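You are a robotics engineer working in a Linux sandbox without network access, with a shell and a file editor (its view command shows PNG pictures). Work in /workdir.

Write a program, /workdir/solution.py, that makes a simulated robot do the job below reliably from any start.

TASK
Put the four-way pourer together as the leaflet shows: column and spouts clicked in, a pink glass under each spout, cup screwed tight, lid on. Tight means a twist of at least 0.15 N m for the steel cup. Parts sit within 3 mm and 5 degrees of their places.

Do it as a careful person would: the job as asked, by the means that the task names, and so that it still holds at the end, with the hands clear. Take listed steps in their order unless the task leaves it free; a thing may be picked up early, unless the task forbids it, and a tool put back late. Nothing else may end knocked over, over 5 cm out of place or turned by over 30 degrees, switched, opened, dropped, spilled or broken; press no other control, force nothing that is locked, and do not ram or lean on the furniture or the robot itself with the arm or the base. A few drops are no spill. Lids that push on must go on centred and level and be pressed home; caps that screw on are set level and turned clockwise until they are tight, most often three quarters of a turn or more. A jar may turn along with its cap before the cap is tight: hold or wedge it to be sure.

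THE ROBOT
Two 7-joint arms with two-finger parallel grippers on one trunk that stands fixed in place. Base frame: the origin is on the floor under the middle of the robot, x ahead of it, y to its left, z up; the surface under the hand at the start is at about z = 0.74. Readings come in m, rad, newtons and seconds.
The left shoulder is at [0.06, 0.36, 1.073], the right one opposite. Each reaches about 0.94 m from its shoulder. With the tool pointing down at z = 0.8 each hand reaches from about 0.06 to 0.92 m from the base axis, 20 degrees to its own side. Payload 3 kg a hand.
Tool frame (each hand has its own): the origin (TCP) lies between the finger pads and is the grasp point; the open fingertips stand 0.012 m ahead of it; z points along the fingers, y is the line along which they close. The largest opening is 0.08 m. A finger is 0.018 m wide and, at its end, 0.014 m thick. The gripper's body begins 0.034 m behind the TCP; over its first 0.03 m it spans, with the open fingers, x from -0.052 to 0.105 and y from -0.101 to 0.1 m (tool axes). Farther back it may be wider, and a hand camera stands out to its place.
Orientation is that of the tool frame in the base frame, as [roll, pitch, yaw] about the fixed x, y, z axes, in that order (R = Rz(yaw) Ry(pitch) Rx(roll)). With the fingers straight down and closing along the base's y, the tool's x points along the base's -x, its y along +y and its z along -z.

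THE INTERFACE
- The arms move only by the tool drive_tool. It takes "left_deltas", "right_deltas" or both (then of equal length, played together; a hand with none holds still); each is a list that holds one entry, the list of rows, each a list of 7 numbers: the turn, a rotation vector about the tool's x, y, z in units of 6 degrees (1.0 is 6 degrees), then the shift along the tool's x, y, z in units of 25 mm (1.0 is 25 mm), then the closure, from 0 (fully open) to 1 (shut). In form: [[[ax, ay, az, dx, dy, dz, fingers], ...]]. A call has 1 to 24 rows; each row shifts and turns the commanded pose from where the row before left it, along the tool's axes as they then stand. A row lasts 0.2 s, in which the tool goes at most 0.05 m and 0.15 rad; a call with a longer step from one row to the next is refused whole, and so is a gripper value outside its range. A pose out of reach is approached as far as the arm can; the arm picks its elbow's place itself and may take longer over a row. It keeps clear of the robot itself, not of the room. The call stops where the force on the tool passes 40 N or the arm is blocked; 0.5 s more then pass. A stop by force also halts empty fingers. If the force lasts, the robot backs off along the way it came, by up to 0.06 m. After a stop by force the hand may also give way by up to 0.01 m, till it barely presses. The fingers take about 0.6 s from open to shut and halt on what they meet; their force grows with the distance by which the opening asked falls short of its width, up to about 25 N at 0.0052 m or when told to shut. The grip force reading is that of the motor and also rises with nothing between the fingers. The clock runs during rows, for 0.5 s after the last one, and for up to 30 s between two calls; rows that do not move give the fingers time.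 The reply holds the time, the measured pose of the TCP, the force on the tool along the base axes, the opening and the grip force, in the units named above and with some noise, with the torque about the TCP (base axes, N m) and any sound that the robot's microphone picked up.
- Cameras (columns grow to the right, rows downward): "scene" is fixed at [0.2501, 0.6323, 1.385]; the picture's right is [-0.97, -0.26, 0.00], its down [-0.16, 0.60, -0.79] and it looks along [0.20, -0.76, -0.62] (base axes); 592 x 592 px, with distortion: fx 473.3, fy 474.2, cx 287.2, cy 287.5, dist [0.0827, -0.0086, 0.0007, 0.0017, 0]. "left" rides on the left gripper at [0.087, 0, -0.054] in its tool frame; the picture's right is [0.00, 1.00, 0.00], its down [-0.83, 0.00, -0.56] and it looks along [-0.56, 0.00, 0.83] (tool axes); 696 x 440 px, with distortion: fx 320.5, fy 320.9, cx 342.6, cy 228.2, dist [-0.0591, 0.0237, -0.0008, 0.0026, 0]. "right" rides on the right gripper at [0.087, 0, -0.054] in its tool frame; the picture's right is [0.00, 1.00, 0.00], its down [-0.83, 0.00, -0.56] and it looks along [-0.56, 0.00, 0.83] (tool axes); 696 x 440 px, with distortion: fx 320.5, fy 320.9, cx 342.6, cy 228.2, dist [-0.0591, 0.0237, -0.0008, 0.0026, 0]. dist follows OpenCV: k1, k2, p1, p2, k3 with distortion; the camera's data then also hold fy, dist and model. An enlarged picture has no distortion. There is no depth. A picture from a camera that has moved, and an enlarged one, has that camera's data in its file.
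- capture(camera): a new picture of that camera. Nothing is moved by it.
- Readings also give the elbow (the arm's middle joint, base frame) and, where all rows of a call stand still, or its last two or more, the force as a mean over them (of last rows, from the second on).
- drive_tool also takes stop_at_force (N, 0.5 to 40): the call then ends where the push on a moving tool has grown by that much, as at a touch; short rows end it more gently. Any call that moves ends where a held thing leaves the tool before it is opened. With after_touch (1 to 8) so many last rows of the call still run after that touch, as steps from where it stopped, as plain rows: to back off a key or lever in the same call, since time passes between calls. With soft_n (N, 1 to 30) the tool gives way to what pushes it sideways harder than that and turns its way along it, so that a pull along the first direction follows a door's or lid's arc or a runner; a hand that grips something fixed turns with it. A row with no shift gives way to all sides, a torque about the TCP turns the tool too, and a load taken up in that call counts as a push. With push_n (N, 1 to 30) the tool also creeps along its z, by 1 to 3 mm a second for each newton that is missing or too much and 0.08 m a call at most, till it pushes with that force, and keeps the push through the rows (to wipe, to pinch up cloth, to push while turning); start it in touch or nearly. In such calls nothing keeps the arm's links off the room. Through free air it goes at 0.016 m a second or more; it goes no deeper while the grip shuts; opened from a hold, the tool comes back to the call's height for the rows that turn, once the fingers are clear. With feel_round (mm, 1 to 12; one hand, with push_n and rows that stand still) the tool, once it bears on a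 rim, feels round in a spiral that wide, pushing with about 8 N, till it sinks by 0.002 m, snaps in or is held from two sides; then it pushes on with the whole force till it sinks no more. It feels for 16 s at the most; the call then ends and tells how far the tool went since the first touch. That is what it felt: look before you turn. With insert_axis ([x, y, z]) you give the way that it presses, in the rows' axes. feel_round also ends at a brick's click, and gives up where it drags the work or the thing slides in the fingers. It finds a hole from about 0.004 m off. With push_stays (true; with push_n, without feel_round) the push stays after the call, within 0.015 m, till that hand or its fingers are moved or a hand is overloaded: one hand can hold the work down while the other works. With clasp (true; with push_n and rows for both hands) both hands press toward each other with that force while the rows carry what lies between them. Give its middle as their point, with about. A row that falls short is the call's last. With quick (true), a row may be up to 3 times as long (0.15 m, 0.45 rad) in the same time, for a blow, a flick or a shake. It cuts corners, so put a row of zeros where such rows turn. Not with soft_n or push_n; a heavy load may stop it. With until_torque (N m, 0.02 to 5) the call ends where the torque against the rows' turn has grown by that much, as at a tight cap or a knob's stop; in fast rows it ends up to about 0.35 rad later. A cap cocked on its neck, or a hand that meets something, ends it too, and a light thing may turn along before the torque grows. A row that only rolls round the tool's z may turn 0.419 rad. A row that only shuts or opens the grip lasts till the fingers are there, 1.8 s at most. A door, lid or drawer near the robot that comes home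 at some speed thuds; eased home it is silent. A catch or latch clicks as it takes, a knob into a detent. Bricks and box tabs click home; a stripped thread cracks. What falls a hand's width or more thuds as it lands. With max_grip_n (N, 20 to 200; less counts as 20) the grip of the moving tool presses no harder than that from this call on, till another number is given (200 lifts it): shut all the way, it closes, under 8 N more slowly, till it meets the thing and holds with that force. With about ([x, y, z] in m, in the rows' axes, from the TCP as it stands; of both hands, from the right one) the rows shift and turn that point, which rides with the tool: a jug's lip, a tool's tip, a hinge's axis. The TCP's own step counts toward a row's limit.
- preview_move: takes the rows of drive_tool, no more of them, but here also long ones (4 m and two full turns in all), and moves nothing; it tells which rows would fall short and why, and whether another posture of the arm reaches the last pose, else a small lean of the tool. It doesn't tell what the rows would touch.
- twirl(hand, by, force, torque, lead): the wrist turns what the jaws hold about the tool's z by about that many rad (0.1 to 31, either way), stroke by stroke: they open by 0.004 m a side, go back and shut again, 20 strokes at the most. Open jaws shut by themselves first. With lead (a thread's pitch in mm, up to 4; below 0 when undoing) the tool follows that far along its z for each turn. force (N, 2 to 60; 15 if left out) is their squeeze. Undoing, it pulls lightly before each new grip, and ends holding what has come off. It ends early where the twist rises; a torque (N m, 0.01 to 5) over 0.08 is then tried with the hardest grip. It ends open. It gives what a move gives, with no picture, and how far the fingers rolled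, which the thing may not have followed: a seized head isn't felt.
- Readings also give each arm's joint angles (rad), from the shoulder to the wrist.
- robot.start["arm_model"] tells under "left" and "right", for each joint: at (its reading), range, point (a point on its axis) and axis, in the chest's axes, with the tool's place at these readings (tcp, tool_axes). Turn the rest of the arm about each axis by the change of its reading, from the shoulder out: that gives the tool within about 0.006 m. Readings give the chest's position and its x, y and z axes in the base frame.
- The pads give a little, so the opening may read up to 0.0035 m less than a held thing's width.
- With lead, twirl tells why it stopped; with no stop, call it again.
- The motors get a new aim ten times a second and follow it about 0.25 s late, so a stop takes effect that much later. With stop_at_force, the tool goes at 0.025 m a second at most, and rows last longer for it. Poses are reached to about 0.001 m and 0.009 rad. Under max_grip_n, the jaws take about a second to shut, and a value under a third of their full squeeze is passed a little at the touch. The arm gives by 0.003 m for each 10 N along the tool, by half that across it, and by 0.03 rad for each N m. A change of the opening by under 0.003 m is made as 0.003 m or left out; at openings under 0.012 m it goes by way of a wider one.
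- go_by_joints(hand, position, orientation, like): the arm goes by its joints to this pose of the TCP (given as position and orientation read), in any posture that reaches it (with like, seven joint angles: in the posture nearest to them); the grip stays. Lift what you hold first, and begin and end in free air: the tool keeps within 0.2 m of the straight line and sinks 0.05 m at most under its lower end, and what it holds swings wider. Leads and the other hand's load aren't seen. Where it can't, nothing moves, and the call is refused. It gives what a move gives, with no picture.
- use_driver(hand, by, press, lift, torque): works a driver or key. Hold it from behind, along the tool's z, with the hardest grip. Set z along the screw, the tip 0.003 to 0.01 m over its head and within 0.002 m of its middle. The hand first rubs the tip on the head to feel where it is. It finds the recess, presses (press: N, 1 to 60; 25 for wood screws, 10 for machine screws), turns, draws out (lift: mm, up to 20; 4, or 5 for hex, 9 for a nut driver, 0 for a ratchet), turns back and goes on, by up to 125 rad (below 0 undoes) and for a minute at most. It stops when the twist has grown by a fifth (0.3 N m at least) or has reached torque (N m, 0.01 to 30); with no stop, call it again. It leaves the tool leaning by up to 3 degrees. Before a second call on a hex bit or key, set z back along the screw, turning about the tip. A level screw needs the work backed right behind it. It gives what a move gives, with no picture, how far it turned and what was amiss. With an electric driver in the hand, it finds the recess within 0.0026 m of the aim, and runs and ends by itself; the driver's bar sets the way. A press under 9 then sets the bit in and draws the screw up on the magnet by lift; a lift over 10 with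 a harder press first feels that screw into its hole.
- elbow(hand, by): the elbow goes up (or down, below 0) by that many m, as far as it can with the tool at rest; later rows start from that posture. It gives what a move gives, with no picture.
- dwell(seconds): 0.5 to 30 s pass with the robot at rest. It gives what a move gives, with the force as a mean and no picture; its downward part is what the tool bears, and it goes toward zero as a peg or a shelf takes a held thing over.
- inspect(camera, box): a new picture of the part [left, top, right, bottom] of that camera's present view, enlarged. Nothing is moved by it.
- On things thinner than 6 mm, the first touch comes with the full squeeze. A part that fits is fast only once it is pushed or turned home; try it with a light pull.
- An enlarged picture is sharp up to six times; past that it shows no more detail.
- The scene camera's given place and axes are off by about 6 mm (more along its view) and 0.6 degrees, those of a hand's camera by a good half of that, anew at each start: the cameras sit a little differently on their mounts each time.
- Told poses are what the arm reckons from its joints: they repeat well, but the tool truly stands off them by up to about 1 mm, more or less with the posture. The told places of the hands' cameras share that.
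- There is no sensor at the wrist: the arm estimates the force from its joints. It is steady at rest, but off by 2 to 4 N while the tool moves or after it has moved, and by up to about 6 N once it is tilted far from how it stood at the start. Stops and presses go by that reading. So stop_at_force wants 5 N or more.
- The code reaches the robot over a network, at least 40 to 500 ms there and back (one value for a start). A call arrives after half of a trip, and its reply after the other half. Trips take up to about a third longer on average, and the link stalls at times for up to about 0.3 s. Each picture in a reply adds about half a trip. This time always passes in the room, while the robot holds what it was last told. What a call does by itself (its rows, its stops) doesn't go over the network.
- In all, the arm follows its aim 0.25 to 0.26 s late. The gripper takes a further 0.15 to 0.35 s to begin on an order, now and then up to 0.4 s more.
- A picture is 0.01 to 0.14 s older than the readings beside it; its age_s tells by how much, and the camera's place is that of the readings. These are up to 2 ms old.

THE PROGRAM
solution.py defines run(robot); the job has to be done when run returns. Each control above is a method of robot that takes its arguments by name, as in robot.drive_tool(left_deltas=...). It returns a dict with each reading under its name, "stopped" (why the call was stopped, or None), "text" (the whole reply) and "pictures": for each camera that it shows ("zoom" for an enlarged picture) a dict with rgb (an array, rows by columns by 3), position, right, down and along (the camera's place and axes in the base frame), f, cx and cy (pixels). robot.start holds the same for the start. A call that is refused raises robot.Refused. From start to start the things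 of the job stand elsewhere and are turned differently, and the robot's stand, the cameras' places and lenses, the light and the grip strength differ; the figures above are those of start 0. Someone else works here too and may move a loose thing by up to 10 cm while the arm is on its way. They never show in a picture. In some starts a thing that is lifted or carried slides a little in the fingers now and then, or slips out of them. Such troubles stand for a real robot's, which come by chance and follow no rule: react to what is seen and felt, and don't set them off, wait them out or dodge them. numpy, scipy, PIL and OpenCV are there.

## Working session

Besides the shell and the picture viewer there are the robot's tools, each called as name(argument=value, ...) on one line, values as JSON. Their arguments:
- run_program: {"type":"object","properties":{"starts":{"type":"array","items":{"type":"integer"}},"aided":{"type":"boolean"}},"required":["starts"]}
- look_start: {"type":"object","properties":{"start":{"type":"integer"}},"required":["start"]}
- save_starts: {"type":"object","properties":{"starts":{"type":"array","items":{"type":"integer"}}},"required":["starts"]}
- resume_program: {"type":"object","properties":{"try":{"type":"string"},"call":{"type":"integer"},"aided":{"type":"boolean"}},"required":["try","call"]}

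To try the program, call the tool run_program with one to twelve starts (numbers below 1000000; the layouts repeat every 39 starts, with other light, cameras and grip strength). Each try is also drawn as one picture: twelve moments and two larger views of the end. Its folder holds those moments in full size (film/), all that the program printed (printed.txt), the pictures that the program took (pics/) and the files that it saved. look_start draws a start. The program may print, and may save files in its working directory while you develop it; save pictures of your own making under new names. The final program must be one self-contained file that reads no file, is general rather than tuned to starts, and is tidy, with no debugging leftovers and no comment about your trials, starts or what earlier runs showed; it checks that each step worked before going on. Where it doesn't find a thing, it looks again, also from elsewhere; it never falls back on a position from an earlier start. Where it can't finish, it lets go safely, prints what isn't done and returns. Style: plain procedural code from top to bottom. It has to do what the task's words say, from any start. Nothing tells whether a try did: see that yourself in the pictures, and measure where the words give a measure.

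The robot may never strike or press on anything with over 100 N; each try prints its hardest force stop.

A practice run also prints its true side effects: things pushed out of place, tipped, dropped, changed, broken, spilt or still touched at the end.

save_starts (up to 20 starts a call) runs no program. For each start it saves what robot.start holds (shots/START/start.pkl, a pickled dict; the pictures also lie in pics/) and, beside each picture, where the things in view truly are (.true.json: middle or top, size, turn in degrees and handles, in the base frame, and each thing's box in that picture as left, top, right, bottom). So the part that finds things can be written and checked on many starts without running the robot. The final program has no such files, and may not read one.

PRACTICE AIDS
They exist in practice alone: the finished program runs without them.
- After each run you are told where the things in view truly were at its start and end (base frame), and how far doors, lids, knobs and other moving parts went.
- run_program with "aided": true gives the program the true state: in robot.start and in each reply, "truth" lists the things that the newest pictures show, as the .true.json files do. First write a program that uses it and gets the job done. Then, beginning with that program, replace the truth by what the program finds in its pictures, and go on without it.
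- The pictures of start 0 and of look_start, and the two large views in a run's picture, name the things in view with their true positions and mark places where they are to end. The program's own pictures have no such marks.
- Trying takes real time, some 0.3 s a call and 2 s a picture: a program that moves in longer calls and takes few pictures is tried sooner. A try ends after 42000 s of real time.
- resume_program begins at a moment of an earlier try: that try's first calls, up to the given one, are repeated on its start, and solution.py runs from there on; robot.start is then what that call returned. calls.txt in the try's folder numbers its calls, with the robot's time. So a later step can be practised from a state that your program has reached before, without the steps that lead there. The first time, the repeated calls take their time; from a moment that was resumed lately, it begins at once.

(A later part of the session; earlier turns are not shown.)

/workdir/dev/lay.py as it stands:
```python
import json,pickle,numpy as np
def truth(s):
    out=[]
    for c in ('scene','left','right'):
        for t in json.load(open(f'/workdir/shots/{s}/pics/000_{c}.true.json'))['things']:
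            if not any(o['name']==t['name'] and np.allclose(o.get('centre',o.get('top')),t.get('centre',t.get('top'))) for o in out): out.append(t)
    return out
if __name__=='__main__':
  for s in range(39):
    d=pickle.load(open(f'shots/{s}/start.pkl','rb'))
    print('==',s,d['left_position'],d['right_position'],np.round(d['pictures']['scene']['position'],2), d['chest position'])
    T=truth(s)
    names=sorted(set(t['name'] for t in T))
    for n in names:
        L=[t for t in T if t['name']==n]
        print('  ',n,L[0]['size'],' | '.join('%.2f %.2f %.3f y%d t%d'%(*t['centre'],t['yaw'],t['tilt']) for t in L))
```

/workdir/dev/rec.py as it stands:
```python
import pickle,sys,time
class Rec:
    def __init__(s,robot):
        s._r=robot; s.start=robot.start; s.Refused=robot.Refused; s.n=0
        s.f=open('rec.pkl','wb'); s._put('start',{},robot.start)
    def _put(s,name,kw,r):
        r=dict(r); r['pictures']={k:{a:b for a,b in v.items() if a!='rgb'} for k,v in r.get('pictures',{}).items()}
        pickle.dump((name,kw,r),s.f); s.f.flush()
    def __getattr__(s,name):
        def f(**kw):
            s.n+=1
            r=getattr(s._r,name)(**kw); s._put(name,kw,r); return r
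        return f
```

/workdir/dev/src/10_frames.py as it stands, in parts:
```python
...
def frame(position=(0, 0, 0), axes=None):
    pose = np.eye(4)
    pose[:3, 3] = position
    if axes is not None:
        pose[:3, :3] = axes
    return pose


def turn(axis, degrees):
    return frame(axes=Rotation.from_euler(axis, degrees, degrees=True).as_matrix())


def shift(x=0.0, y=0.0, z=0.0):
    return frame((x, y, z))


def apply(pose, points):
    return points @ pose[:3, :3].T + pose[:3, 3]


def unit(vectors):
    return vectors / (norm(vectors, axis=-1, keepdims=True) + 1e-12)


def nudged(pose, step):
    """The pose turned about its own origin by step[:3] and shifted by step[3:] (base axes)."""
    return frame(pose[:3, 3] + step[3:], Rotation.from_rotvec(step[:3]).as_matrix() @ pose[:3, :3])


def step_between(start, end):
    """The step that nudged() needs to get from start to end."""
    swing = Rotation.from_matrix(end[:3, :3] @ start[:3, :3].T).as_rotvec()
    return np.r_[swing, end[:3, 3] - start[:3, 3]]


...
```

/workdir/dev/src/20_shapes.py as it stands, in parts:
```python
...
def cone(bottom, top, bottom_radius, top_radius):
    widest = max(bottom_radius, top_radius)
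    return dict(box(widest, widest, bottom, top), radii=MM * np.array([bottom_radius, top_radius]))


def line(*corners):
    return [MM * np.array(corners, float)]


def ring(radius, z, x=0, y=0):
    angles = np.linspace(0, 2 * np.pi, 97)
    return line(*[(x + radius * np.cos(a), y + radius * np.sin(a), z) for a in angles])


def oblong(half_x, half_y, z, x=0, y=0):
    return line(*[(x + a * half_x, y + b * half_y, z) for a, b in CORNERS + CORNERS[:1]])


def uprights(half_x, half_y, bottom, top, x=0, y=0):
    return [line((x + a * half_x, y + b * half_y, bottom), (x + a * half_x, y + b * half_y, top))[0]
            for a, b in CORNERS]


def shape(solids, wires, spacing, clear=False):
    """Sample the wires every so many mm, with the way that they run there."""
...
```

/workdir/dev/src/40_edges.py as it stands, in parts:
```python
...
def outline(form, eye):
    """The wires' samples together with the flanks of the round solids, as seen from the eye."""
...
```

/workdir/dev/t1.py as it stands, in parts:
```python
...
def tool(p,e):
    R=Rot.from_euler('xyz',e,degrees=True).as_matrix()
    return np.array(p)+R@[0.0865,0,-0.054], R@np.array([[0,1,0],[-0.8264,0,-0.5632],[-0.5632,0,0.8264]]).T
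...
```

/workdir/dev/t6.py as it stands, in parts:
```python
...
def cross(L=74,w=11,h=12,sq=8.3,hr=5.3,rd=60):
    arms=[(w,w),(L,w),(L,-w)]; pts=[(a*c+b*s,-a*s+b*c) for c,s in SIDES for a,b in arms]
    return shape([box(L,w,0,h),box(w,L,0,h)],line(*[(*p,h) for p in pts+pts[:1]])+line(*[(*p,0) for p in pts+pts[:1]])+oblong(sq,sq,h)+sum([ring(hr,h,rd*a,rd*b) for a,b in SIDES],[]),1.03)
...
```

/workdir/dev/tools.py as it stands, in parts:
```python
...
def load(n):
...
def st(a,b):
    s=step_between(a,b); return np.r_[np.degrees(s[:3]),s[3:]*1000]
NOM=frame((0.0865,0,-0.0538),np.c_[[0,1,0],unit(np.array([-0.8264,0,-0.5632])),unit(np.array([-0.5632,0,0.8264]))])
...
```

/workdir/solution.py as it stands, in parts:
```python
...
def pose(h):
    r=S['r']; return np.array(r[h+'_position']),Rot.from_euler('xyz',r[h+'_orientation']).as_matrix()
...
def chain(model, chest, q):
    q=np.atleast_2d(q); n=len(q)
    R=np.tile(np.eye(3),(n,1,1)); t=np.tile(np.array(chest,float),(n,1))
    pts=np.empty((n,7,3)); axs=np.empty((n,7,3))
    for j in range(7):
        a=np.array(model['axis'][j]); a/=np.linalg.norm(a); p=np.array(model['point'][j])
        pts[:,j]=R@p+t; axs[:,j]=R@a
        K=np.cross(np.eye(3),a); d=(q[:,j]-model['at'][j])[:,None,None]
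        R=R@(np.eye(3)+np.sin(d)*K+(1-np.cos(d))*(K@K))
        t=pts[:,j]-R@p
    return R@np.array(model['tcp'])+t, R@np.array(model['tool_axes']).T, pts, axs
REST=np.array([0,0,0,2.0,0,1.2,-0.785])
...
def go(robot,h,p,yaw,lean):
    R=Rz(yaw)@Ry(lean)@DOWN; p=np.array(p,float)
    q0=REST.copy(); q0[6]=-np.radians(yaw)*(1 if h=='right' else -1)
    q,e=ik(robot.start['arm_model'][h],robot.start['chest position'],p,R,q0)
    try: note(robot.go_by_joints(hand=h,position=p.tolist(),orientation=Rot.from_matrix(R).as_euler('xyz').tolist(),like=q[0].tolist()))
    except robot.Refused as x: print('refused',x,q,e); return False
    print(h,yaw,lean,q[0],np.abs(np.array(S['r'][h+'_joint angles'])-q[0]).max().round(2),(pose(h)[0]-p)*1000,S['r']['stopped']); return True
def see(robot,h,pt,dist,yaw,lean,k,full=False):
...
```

View /workdir/dev/m.png

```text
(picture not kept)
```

```bash
cd /workdir/dev
cat > src/25_parts.py <<'E'
def cross_wires(z):
    corners = [(a * c + b * s, b * c - a * s, z) for c, s in SIDES for a, b in [(13, 13), (74, 13), (74, -13)]]
    return line(*corners, corners[0])


def rings(radius, z, places):
    return [ring(radius, z, x, y)[0] for x, y in places]


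OUTLETS = [(60 * a, 60 * b) for a, b in SIDES]
RACK_HOLES = [(-35, 46 * k) for k in (-1.5, -0.5, 0.5, 1.5)]
SHAPES = {
    "table": shape([box(350, 450, -30, 0), box(700, 100, -700, 1200, y=-550), box(100, 700, -700, 1200, x=450)],
                   oblong(349.5, 449.5, 0), 10),
    "leaflet": shape([box(148.5, 210, -60, 0, x=148.5)],
                     oblong(148.5, 210, 0, x=148.5)
                     + [line((x, -202, 0), (x, 202, 0))[0] for x in (91, 175, 260)]
                     + [line((7, y, 0), (260, y, 0))[0] for y in (-67, 67)], 8),
    "rack": shape([box(60, 85, 0, 25)], oblong(60, 85, 25) + oblong(60, 85, 0) + rings(5.4, 25, RACK_HOLES), 2.5),
    "foot": shape([box(90, 90, 0, 22), box(17.2, 17.2, 22, 42)],
                  oblong(90, 90, 22) + oblong(17.2, 17.2, 42) + oblong(10.3, 10.3, 42)
                  + rings(21.25, 22, OUTLETS), 2.5),
    "column": shape([box(10, 10, 1, 19), box(12, 12, 19, 87), box(8, 8, 87, 98), cone(98, 111, 4, 4)],
                    oblong(10, 10, 1.2) + uprights(10, 10, 1.2, 19) + oblong(12, 12, 19) + uprights(12, 12, 19, 87)
                    + oblong(12, 12, 87) + uprights(8, 8, 87, 97) + oblong(8, 8, 97), 1.5),
    "cross": shape([box(74, 13, 0, 12), box(13, 74, 0, 12)],
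                   cross_wires(12) + cross_wires(0.3) + oblong(8.5, 8.5, 12) + rings(5, 12, OUTLETS), 2),
    "glass": shape([cone(0, 64, 19.2, 22.7)], ring(22.7, 64) + ring(21.3, 64), 2, clear=True),
    "cup": shape([cone(0, 14, 17.5, 17.5), cone(14, 32, 17.5, 28), cone(32, 70, 28, 28)],
                 ring(17.5, 0) + ring(17.5, 14) + ring(28, 70) + ring(25, 70), 2),
    "spout": shape([cone(0, 3, 3, 4.5), cone(3, 19.5, 4.5, 4.5), cone(19.5, 36, 9, 9)],
                   ring(3, 0) + ring(9, 19.5) + ring(8.5, 36), 1),
    "lid": shape([cone(0, 8, 24, 24), cone(8, 11.3, 29, 29), cone(11.3, 27.5, 8, 8)],
                 ring(28.9, 8) + ring(28.9, 11.3) + ring(8, 11.3) + ring(7.8, 27.5), 2),
}


def finger_shape(width):
    """The two fingers at an opening (m), in the tool frame."""
    half = width / MM / 2
    steps = [(9, 0, 14.5, -6.5, 11), (10, 8, 20, -13, -6.5), (10.5, 11, 27, -40, -13)]
    return shape([box(x, (outer - inner) / 2, low, high, y=side * (half + (inner + outer) / 2))
                  for x, inner, outer, low, high in steps for side in (-1, 1)], ring(1, 0), 1)


E
cat > src/30_arms.py <<'E'
# ---------------------------------------------------------------- reach and clearance

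def arm_chain(job, hand, joints):
    """Tool poses, joint points and joint axes for an array of postures."""
    model = job["robot"].start["arm_model"][hand]
    axes_now = np.tile(np.transpose(job["robot"].start["chest axes"]), (len(joints), 1, 1))
    origin = np.array(job["robot"].start["chest position"])
    points, axes = np.empty((2, len(joints), 7, 3))
    for j, (axis, point) in enumerate(zip(unit(np.array(model["axis"])), np.array(model["point"]))):
        points[:, j], axes[:, j] = axes_now @ point + origin, axes_now @ axis
        skew, angle = np.cross(np.eye(3), axis), (joints[:, j] - model["at"][j])[:, None, None]
        axes_now = axes_now @ (np.eye(3) + np.sin(angle) * skew + (1 - np.cos(angle)) * (skew @ skew))
        origin = points[:, j] - axes_now @ point
    tools = np.tile(np.eye(4), (len(joints), 1, 1))
    tools[:, :3, :3] = axes_now @ np.transpose(model["tool_axes"])
    tools[:, :3, 3] = axes_now @ np.array(model["tcp"]) + origin
    return tools, points, axes


def solve_arm(job, hand, targets, joints=None):
    """Postures for an array of tool poses, and how far (rad) each keeps from the joints' ends.

    From given joints the arm moves as little as it can, as it does in rows; else it keeps its elbow up.
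    """
    low, high = np.transpose(job["robot"].start["arm_model"][hand]["range"])
    low = np.maximum(low, LEAST_BEND)
    pull = np.zeros(7)
    if joints is None:
        pull = np.array([0.3, 0.03, 0.3, 0.03, 0.06, 0.02, 0.02])
        joints = np.tile(REST_POSTURE, (len(targets), 1))
        _, points, axes = arm_chain(job, hand, joints[:1])
        out = targets[:, :3, 3] - 0.2 * targets[:, :3, 2] - points[0, 0]
        bearing = np.arctan2(out[:, 1], out[:, 0])
        roll = axes[0, 6, 2] * (np.arctan2(-targets[:, 0, 1], targets[:, 1, 1]) - bearing)
        joints[:, 0] = axes[0, 0, 2] * bearing
        joints[:, 6] += (roll - joints[:, 6] + np.pi) % (2 * np.pi) - np.pi
    for round_ in range(30 if pull.any() else 10):
        tools, points, axes = arm_chain(job, hand, joints)
        swing = Rotation.from_matrix(targets[:, :3, :3] @ tools[:, :3, :3].swapaxes(1, 2)).as_rotvec()
        error = np.c_[targets[:, :3, 3] - tools[:, :3, 3], 0.3 * swing][..., None]
        rates = np.concatenate([np.cross(axes, tools[:, None, :3, 3] - points), 0.3 * axes], axis=2)
        drift = pull * (REST_POSTURE - joints) + 0.5 * (pull > 0) * (np.clip(joints, low + 0.3, high - 0.3) - joints)
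        drift = drift[..., None] * (round_ < 26)
        step = (rates @ np.linalg.solve(rates.swapaxes(1, 2) @ rates + 1e-4 * np.eye(6),
                                        error - rates.swapaxes(1, 2) @ drift) + drift)[..., 0]
        joints = np.clip(joints + step / np.maximum(1, np.abs(step).max(axis=1, keepdims=True) / 0.3), low, high)
    spare = np.minimum(joints - low, high - joints).min(axis=1)
    return joints, np.where(np.abs(error).max(axis=(1, 2)) < 1 * MM, spare, -1.0)


def hand_balls(width):
    """Balls (x, y, z, radius) that cover the hand at an opening (m), in the tool frame."""
    half = width / MM / 2
    balls = [(x, side * (half + y), z, 4) for side in (-1, 1) for x in (-5, 5) for y in (4, 10.5) for z in (8, 0)]
    balls += [(x, side * (half + y), z, 6) for side in (-1, 1) for x in (-5, 5)
              for y, z in ((12, -9), (17, -18), (21, -27))]
    balls += [(x, y, -45, 11) for x in (-11, 11) for y in np.linspace(-92, 92, 15)]
    balls += [(0, y, z, radius) for y in np.linspace(-80, 80, 7) for z, radius in ((-65, 26), (-92, 30))]
    balls += [(-42, y, z, 13) for y in (-8, 8) for z in (-68, -86)]
    balls += [(92, 0, -74, 23), (65, 0, -88, 12), (45, 0, -96, 12), (-42, 42, -135, 30), (-42, -42, -135, 30)]
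    balls += [(0, 0, z, 48) for z in (-140, -175, -210, -245)]
    return MM * np.array(balls)


def place_balls(tools, balls):
    centres = balls[:, :3] @ tools[:, :3, :3].swapaxes(1, 2) + tools[:, None, :3, 3]
    return np.dstack([centres, np.broadcast_to(balls[:, 3], centres.shape[:2])])


def arm_balls(job, hand, joints):
    """Balls that cover elbow, forearm and wrist in an array of postures."""
    _, points, axes = arm_chain(job, hand, joints)
    elbow, wrist = points[:, 3], points[:, 5]
    back = axes[:, 4] * np.sign(((elbow - wrist) * axes[:, 4]).sum(axis=1, keepdims=True))
    inward = axes[:, 5] * (1 if hand == "right" else -1)
    balls = [(elbow + 0.05 * axes[:, 3], 0.065), (elbow - 0.05 * axes[:, 3], 0.065), (wrist, 0.06),
             (wrist + 0.075 * inward, 0.06), (wrist + 0.1 * back + 0.08 * inward, 0.045),
             (wrist + 0.2 * back + 0.02 * inward, 0.065), (wrist + 0.3 * back, 0.065)]
    return np.stack([np.c_[centre, np.full(len(joints), radius)] for centre, radius in balls], axis=1)


def clearance(balls, things):
    """For each set of balls, its least distance from the things, up to ROOMY."""
    least = np.full(balls.shape[:-1], ROOMY)
    for thing in things:
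        form = SHAPES[thing["kind"]]
        near = norm(balls[..., :3] - apply(thing["pose"], form["middle"]), axis=-1) \
            < form["radius"] + balls[..., 3] + ROOMY
        local, radii = apply(inv(thing["pose"]), balls[near][:, :3]), balls[near][:, 3]
        for solid in form["solids"]:
            out = np.maximum(solid["low"] - local, local - solid["high"])
            if "radii" in solid:
                girth = np.interp(local[:, 2], [solid["low"][2], solid["high"][2]], solid["radii"])
                out = np.c_[norm(local[:, :2], axis=1) - girth, out[:, 2]]
            gap = norm(np.maximum(out, 0), axis=1) + np.minimum(out.max(axis=1), 0) - radii
            least[near] = np.minimum(least[near], gap - BERTH.get(thing["kind"], 0))
    return least.min(axis=-1)


def other_hand(hand):
    return "left" if hand == "right" else "right"


def joints_of(job, hand):
    return np.array(job["reading"][hand + "_joint angles"])


def obstacles(job, *left_out):
    return [thing for thing in job["things"] if not thing["hand"] and all(thing is not t for t in left_out)]


def arm_clearance(job, hand, joints, balls, things):
    """For each posture, the room round the arm and the balls that ride on its tool."""
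    other = other_hand(hand)
    resting = joints_of(job, other)[None]
    theirs = np.r_[arm_balls(job, other, resting)[0],
                   place_balls(arm_chain(job, other, resting)[0], hand_balls(0.0)[::-3])[0]]
    arm = arm_balls(job, hand, joints) + [0, 0, 0, 10 * MM]
    ours = np.concatenate([place_balls(arm_chain(job, hand, joints)[0], balls), arm], axis=1)
    large = ours[:, ours[0, :, 3] > 20 * MM, None]
    between = norm(large[..., :3] - theirs[:, :3], axis=-1) - large[..., 3] - theirs[:, 3]
    return np.minimum(clearance(ours, things), between.min(axis=(1, 2)) - 30 * MM)


def riding_balls(job, hand):
    """Balls that cover the hand as it is now, with what it holds."""
    balls = [hand_balls(job["reading"][hand + "_width"])]
    for thing in job["things"]:
        if thing["hand"] == hand:
            points = outline(SHAPES[thing["kind"]], np.ones(3))[0][::5]
            balls.append(np.c_[apply(thing["in_hand"], points), np.full(len(points), 5 * MM)])
    return np.vstack(balls)


def rate_poses(job, hand, tools, width, things, room, rise=0.0):
    """A cost for each tool pose; infinite where the arm can't get there from above with that much room."""
    costs = np.full(len(tools), np.inf)
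    balls = hand_balls(width)
    lifts = [shift(z=z) for z in np.unique(rise * np.array([0, 0.2, 0.5, 1]))]
    free = np.min([clearance(place_balls(lift @ tools, balls), things) for lift in lifts], axis=0)
    able = np.flatnonzero(free >= room)
    if len(able):
        above, spare_above = solve_arm(job, hand, lifts[-1] @ tools[able])
        joints, spare = solve_arm(job, hand, tools[able], above)
        spare = np.minimum(spare, spare_above)
        free = np.min([free[able]] + [arm_clearance(job, hand, q, balls, things) for q in (joints, above)], axis=0)
        cost = 8 * MM / np.maximum(free, MM) + 0.15 / np.maximum(spare, 0.01) \
            + 0.1 * (joints[:, [0, 2, 4]] ** 2).sum(axis=1) + 0.05 * np.abs(joints[:, 6] - joints_of(job, hand)[6])
        costs[able] = np.where((spare > 0.06) & (free >= room), cost, np.inf)
    return costs


E
cat > src/35_moves.py <<'E'
# ---------------------------------------------------------------- moving

def tool_pose(job, hand):
    reading = job["reading"]
    return frame(reading[hand + "_position"], Rotation.from_euler("xyz", reading[hand + "_orientation"]).as_matrix())


def held_by(job, hand):
    return next((thing for thing in job["things"] if thing["hand"] == hand), None)


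def take_reading(job, hand, reply):
    """Keep a reply's readings, carry a held thing along, and notice if it has gone."""
    job["reading"] = reply
    job["aim"][hand] = tool_pose(job, hand)
    thing = held_by(job, hand)
    if thing:
        thing["pose"] = tool_pose(job, hand) @ thing["in_hand"]
        if reply[hand + "_width"] < 4 * MM:
            thing.update(hand=None, lost=True)
            raise RuntimeError("the %s slipped out of the fingers" % thing["kind"])
    return reply


def play(job, hand, rows, **options):
    rows = [[float(value) for value in row] + [job["closure"][hand]] for row in rows]
    return take_reading(job, hand, job["robot"].drive_tool(**{hand + "_deltas": [rows]}, **options))


def drive(job, hand, target, stride=35 * MM, touch=None):
    """Go straight to a pose. With touch (N) the move may end early on something: then True is returned."""
    start = job["aim"][hand]
    whole = step_between(start, target)
    count = max(1, int(np.ceil(max(norm(whole[3:]) / stride, norm(whole[:3]) / 0.12))))
    poses = [nudged(start, whole * i / count) for i in range(count)]
    rows = [np.r_[np.degrees(whole[:3] @ pose[:3, :3]) / 6, whole[3:] @ pose[:3, :3] / 0.025] / count for pose in poses]
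    for first in range(0, count, 24):
        reply = play(job, hand, rows[first:first + 24], **({"stop_at_force": touch} if touch else {}))
        if reply["stopped"] and touch:
            return True
        if reply["stopped"]:
            raise RuntimeError("the %s arm was stopped: %s" % (hand, reply["stopped"]))
    short = step_between(tool_pose(job, hand), target)
    if norm(short[3:]) > 6 * MM or norm(short[:3]) > 0.05:
        raise RuntimeError("the %s arm fell short of its aim" % hand)
    job["aim"][hand] = target
    return False


def set_fingers(job, hand, width):
    """Drive the fingers to an opening (m) and return the one that they reach."""
    aim = job["aim"][hand]
    job["closure"][hand] = float(np.clip(1 - width / FULL_OPENING, 0, 1))
    reply = play(job, hand, [np.zeros(6)])
    if not reply["stopped"]:
        job["aim"][hand] = aim
    return reply[hand + "_width"]


def swing(job, hand, target, joints):
    orientation = Rotation.from_matrix(target[:3, :3]).as_euler("xyz")
    reply = take_reading(job, hand, job["robot"].go_by_joints(
        hand=hand, position=target[:3, 3].tolist(), orientation=orientation.tolist(), like=joints.tolist()))
    if reply["stopped"]:
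        raise RuntimeError("the %s arm was stopped: %s" % (hand, reply["stopped"]))


def routes(job, hand, target):
    """Clear ways to a pose, best first: how far to rise, then the pose over the target and its posture."""
    lifts = np.array([shift(z=z) for z in np.arange(0, 0.29, 0.04)])
    balls, things = riding_balls(job, hand), obstacles(job)
    ups, up_spare = solve_arm(job, hand, lifts @ job["aim"][hand], np.tile(joints_of(job, hand), (len(lifts), 1)))
    final = solve_arm(job, hand, target[None])[0]
    downs, down_spare = solve_arm(job, hand, lifts @ target, np.tile(final, (len(lifts), 1)))
    up_room, down_room = [arm_clearance(job, hand, joints, balls, things) for joints in (ups, downs)]
    up_good = np.logical_and.accumulate((up_spare >= 0) & (up_room >= min(up_room[0], 4 * MM) - 2 * MM))
    down_good = np.logical_and.accumulate((down_spare > 0.02) & (down_room >= min(down_room[0], 4 * MM) - 2 * MM))
    found = []
    for up in np.flatnonzero(up_good & (up_room > 8 * MM)):
        for down in np.flatnonzero(down_good & (down_room > 8 * MM)):
            if not found or up + down <= min(found)[0] + 2:
                room = arm_clearance(job, hand, np.linspace(ups[up], downs[down], 25), balls, things).min()
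                if room > 8 * MM:
                    found.append((up + down + 0.3 * (ROOMY - room) / MM, up, down))
    return [(lifts[up], lifts[down] @ target, downs[down]) for _, up, down in sorted(found)]


def travel(job, hand, target, detour=True):
    """Bring the tool to a pose through free air: up, across by the joints, and down."""
    if norm(step_between(job["aim"][hand], target)) < 3 * MM:
        return
    for lift, over, joints in routes(job, hand, target)[:1]:
        if lift[2, 3] > 0:
            drive(job, hand, lift @ job["aim"][hand])
        try:
            swing(job, hand, over, joints)
        except job["robot"].Refused as refusal:
            log("refused", refusal)
            break
        if over[2, 3] > target[2, 3] + MM:
            drive(job, hand, target)
        return
    if not detour:
        raise RuntimeError("the %s arm finds no clear way" % hand)
    log("detour")
    halfway = (joints_of(job, hand) + solve_arm(job, hand, target[None])[0][0]) / 2
    posture = solve_arm(job, hand, CROSSING[hand][None])[0]
    posture[0, 6] = halfway[6]
    travel(job, hand, arm_chain(job, hand, posture)[0][0], detour=False)
    travel(job, hand, target, detour=False)


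def call_up(job, hand):
    """Make room for a hand: the other one goes to its waiting place."""
    travel(job, other_hand(hand), WAITING[other_hand(hand)])


E
cat > src/12_consts.py <<'E'
DOWN = turn("y", 180)
CAMERA_MOUNT = frame((0.0865, 0, -0.0535)) @ turn("y", -34.28) @ turn("z", 90)
WAITING = {"left": shift(0.30, 0.42, 1.15) @ DOWN, "right": shift(0.27, -0.37, 1.15) @ DOWN}
CROSSING = {"left": shift(0.45, 0.20, 1.10) @ DOWN, "right": shift(0.45, -0.24, 1.10) @ DOWN}


E
cat > src/00_head.py <<'E'
import cv2
import numpy as np
from numpy.linalg import inv, norm
from scipy.ndimage import gaussian_filter1d, maximum_filter, maximum_filter1d
from scipy.spatial.transform import Rotation

MM = 0.001
HANDS = ("left", "right")
TABLE_TOP = 0.74
FULL_OPENING = 0.08
PIXEL_MIDDLE = 0.5
CORNERS = [(1, 1), (-1, 1), (-1, -1), (1, -1)]
SIDES = [(1, 0), (0, 1), (-1, 0), (0, -1)]
REST_POSTURE = np.array([0, 0, 0, 2.0, 0, 1.14, -0.785])
LEAST_BEND = np.array([-9, -9, -9, 0.62, -9, -9, -9])
ROOMY = 40 * MM
BERTH = {"leaflet": 8 * MM}


E
cat > t8.py <<'E'
from tools import *
import time,types
d=pickle.load(open('../shots/3/start.pkl','rb'))
job={'robot':types.SimpleNamespace(start=d),'reading':d,'things':[dict(kind='table',pose=shift(.633,-.134,.74),hand=None)],'aim':{}}
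print(st(NOM,CAMERA_MOUNT))
for h in HANDS:
    job['aim'][h]=tool_pose(job,h)
    print(st(arm_chain(job,h,joints_of(job,h)[None])[0][0],tool_pose(job,h)), solve_arm(job,h,np.array([WAITING[h],CROSSING[h]])))
    for p in ([.45,0.05,.76],[.7,.25 if h=='left' else -.25,.76]):
        t=time.time()
        T=np.array([shift(*p)@turn('z',a)@turn('y',b)@DOWN for b in (-30,0,30,45) for a in range(0,360,20)])
        print(np.minimum(rate_poses(job,h,T,.04,job['things'],.003,.08),9).reshape(4,-1).round(1),time.time()-t)
    t=time.time();print(len(routes(job,h,T[20])),time.time()-t)
E
python3 t8.py
```

```text
[ 0.   -0.01 -0.    0.    0.    0.3 ]
[ 0.04  0.06  0.   -0.07  0.15 -0.91] (array([[-0.11, -1.04, -0.09,  2.68, -0.08,  1.5 , -0.15],
       [ 0.17, -0.41,  0.2 ,  2.42,  0.09,  1.13,  0.31]]), array([0.35, 0.62]))
[[9.  9.  9.  9.  9.  2.1 1.8 1.7 1.6 1.6 1.6 1.6 1.7 1.8 2.  2.3 9.  9. ]
 [1.3 1.3 1.4 2.1 9.  9.  1.7 1.5 1.4 1.4 1.4 1.4 1.4 1.3 1.3 1.3 1.3 1.3]
 [1.4 1.4 1.5 1.5 1.6 1.8 3.5 9.  2.1 1.9 1.8 1.7 1.6 1.5 1.5 1.4 1.4 1.4]
 [1.4 1.4 1.4 1.5 1.7 1.9 9.  9.  2.5 2.  1.8 1.7 1.6 1.5 1.5 1.4 1.4 1.4]] 0.05365872383117676
[[1.7 2.  2.5 9.  9.  9.  9.  2.3 1.8 1.7 1.6 1.6 1.6 1.6 1.6 1.6 1.7 1.7]
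 [1.2 1.2 1.2 1.2 1.4 1.9 9.  2.7 1.6 1.4 1.3 1.3 1.3 1.3 1.3 1.2 1.2 1.2]
 [1.5 1.5 1.4 1.4 1.4 1.5 1.6 2.5 1.8 1.8 1.7 1.6 1.6 1.5 1.5 1.5 1.5 1.6]
 [9.  9.  1.6 1.4 1.4 1.5 1.6 2.6 9.  9.  1.9 1.7 1.6 1.5 1.5 1.6 9.  9. ]] 0.051428794860839844
6 0.039646148681640625
[ 0.07  0.06 -0.11  0.34 -0.06 -0.17] (array([[-0.04, -1.18, -0.  ,  2.74, -0.  ,  1.58, -0.04],
       [ 0.12, -0.46,  0.16,  2.45,  0.08,  1.14,  0.23]]), array([0.3 , 0.58]))
[[9. 9. 9. 9. 9. 9. 9. 9. 9. 9. 9. 9. 9. 9. 9. 9. 9. 9.]
 [9. 9. 9. 9. 9. 9. 9. 9. 9. 9. 9. 9. 9. 9. 9. 9. 9. 9.]
 [9. 9. 9. 9. 9. 9. 9. 9. 9. 9. 9. 9. 9. 9. 9. 9. 9. 9.]
 [9. 9. 9. 9. 9. 9. 9. 9. 9. 9. 9. 9. 9. 9. 9. 9. 9. 9.]] 0.05116748809814453
[[1.7 1.6 1.7 1.6 1.5 1.5 1.5 1.5 1.6 1.6 1.7 2.2 9.  9.  9.  9.  2.5 2. ]
 [1.2 1.2 1.2 1.2 1.2 1.2 1.2 1.3 1.3 1.3 1.5 2.7 9.  2.  1.4 1.3 1.2 1.2]
 [1.5 1.5 1.5 1.5 1.5 1.5 1.5 1.6 1.7 1.8 1.8 2.5 1.6 1.5 1.5 1.5 1.5 1.5]
 [9.  9.  9.  1.6 1.5 1.5 1.5 1.6 1.8 9.  9.  9.  1.6 1.5 1.5 1.5 1.6 9. ]] 0.05157160758972168
0 0.023500919342041016
```

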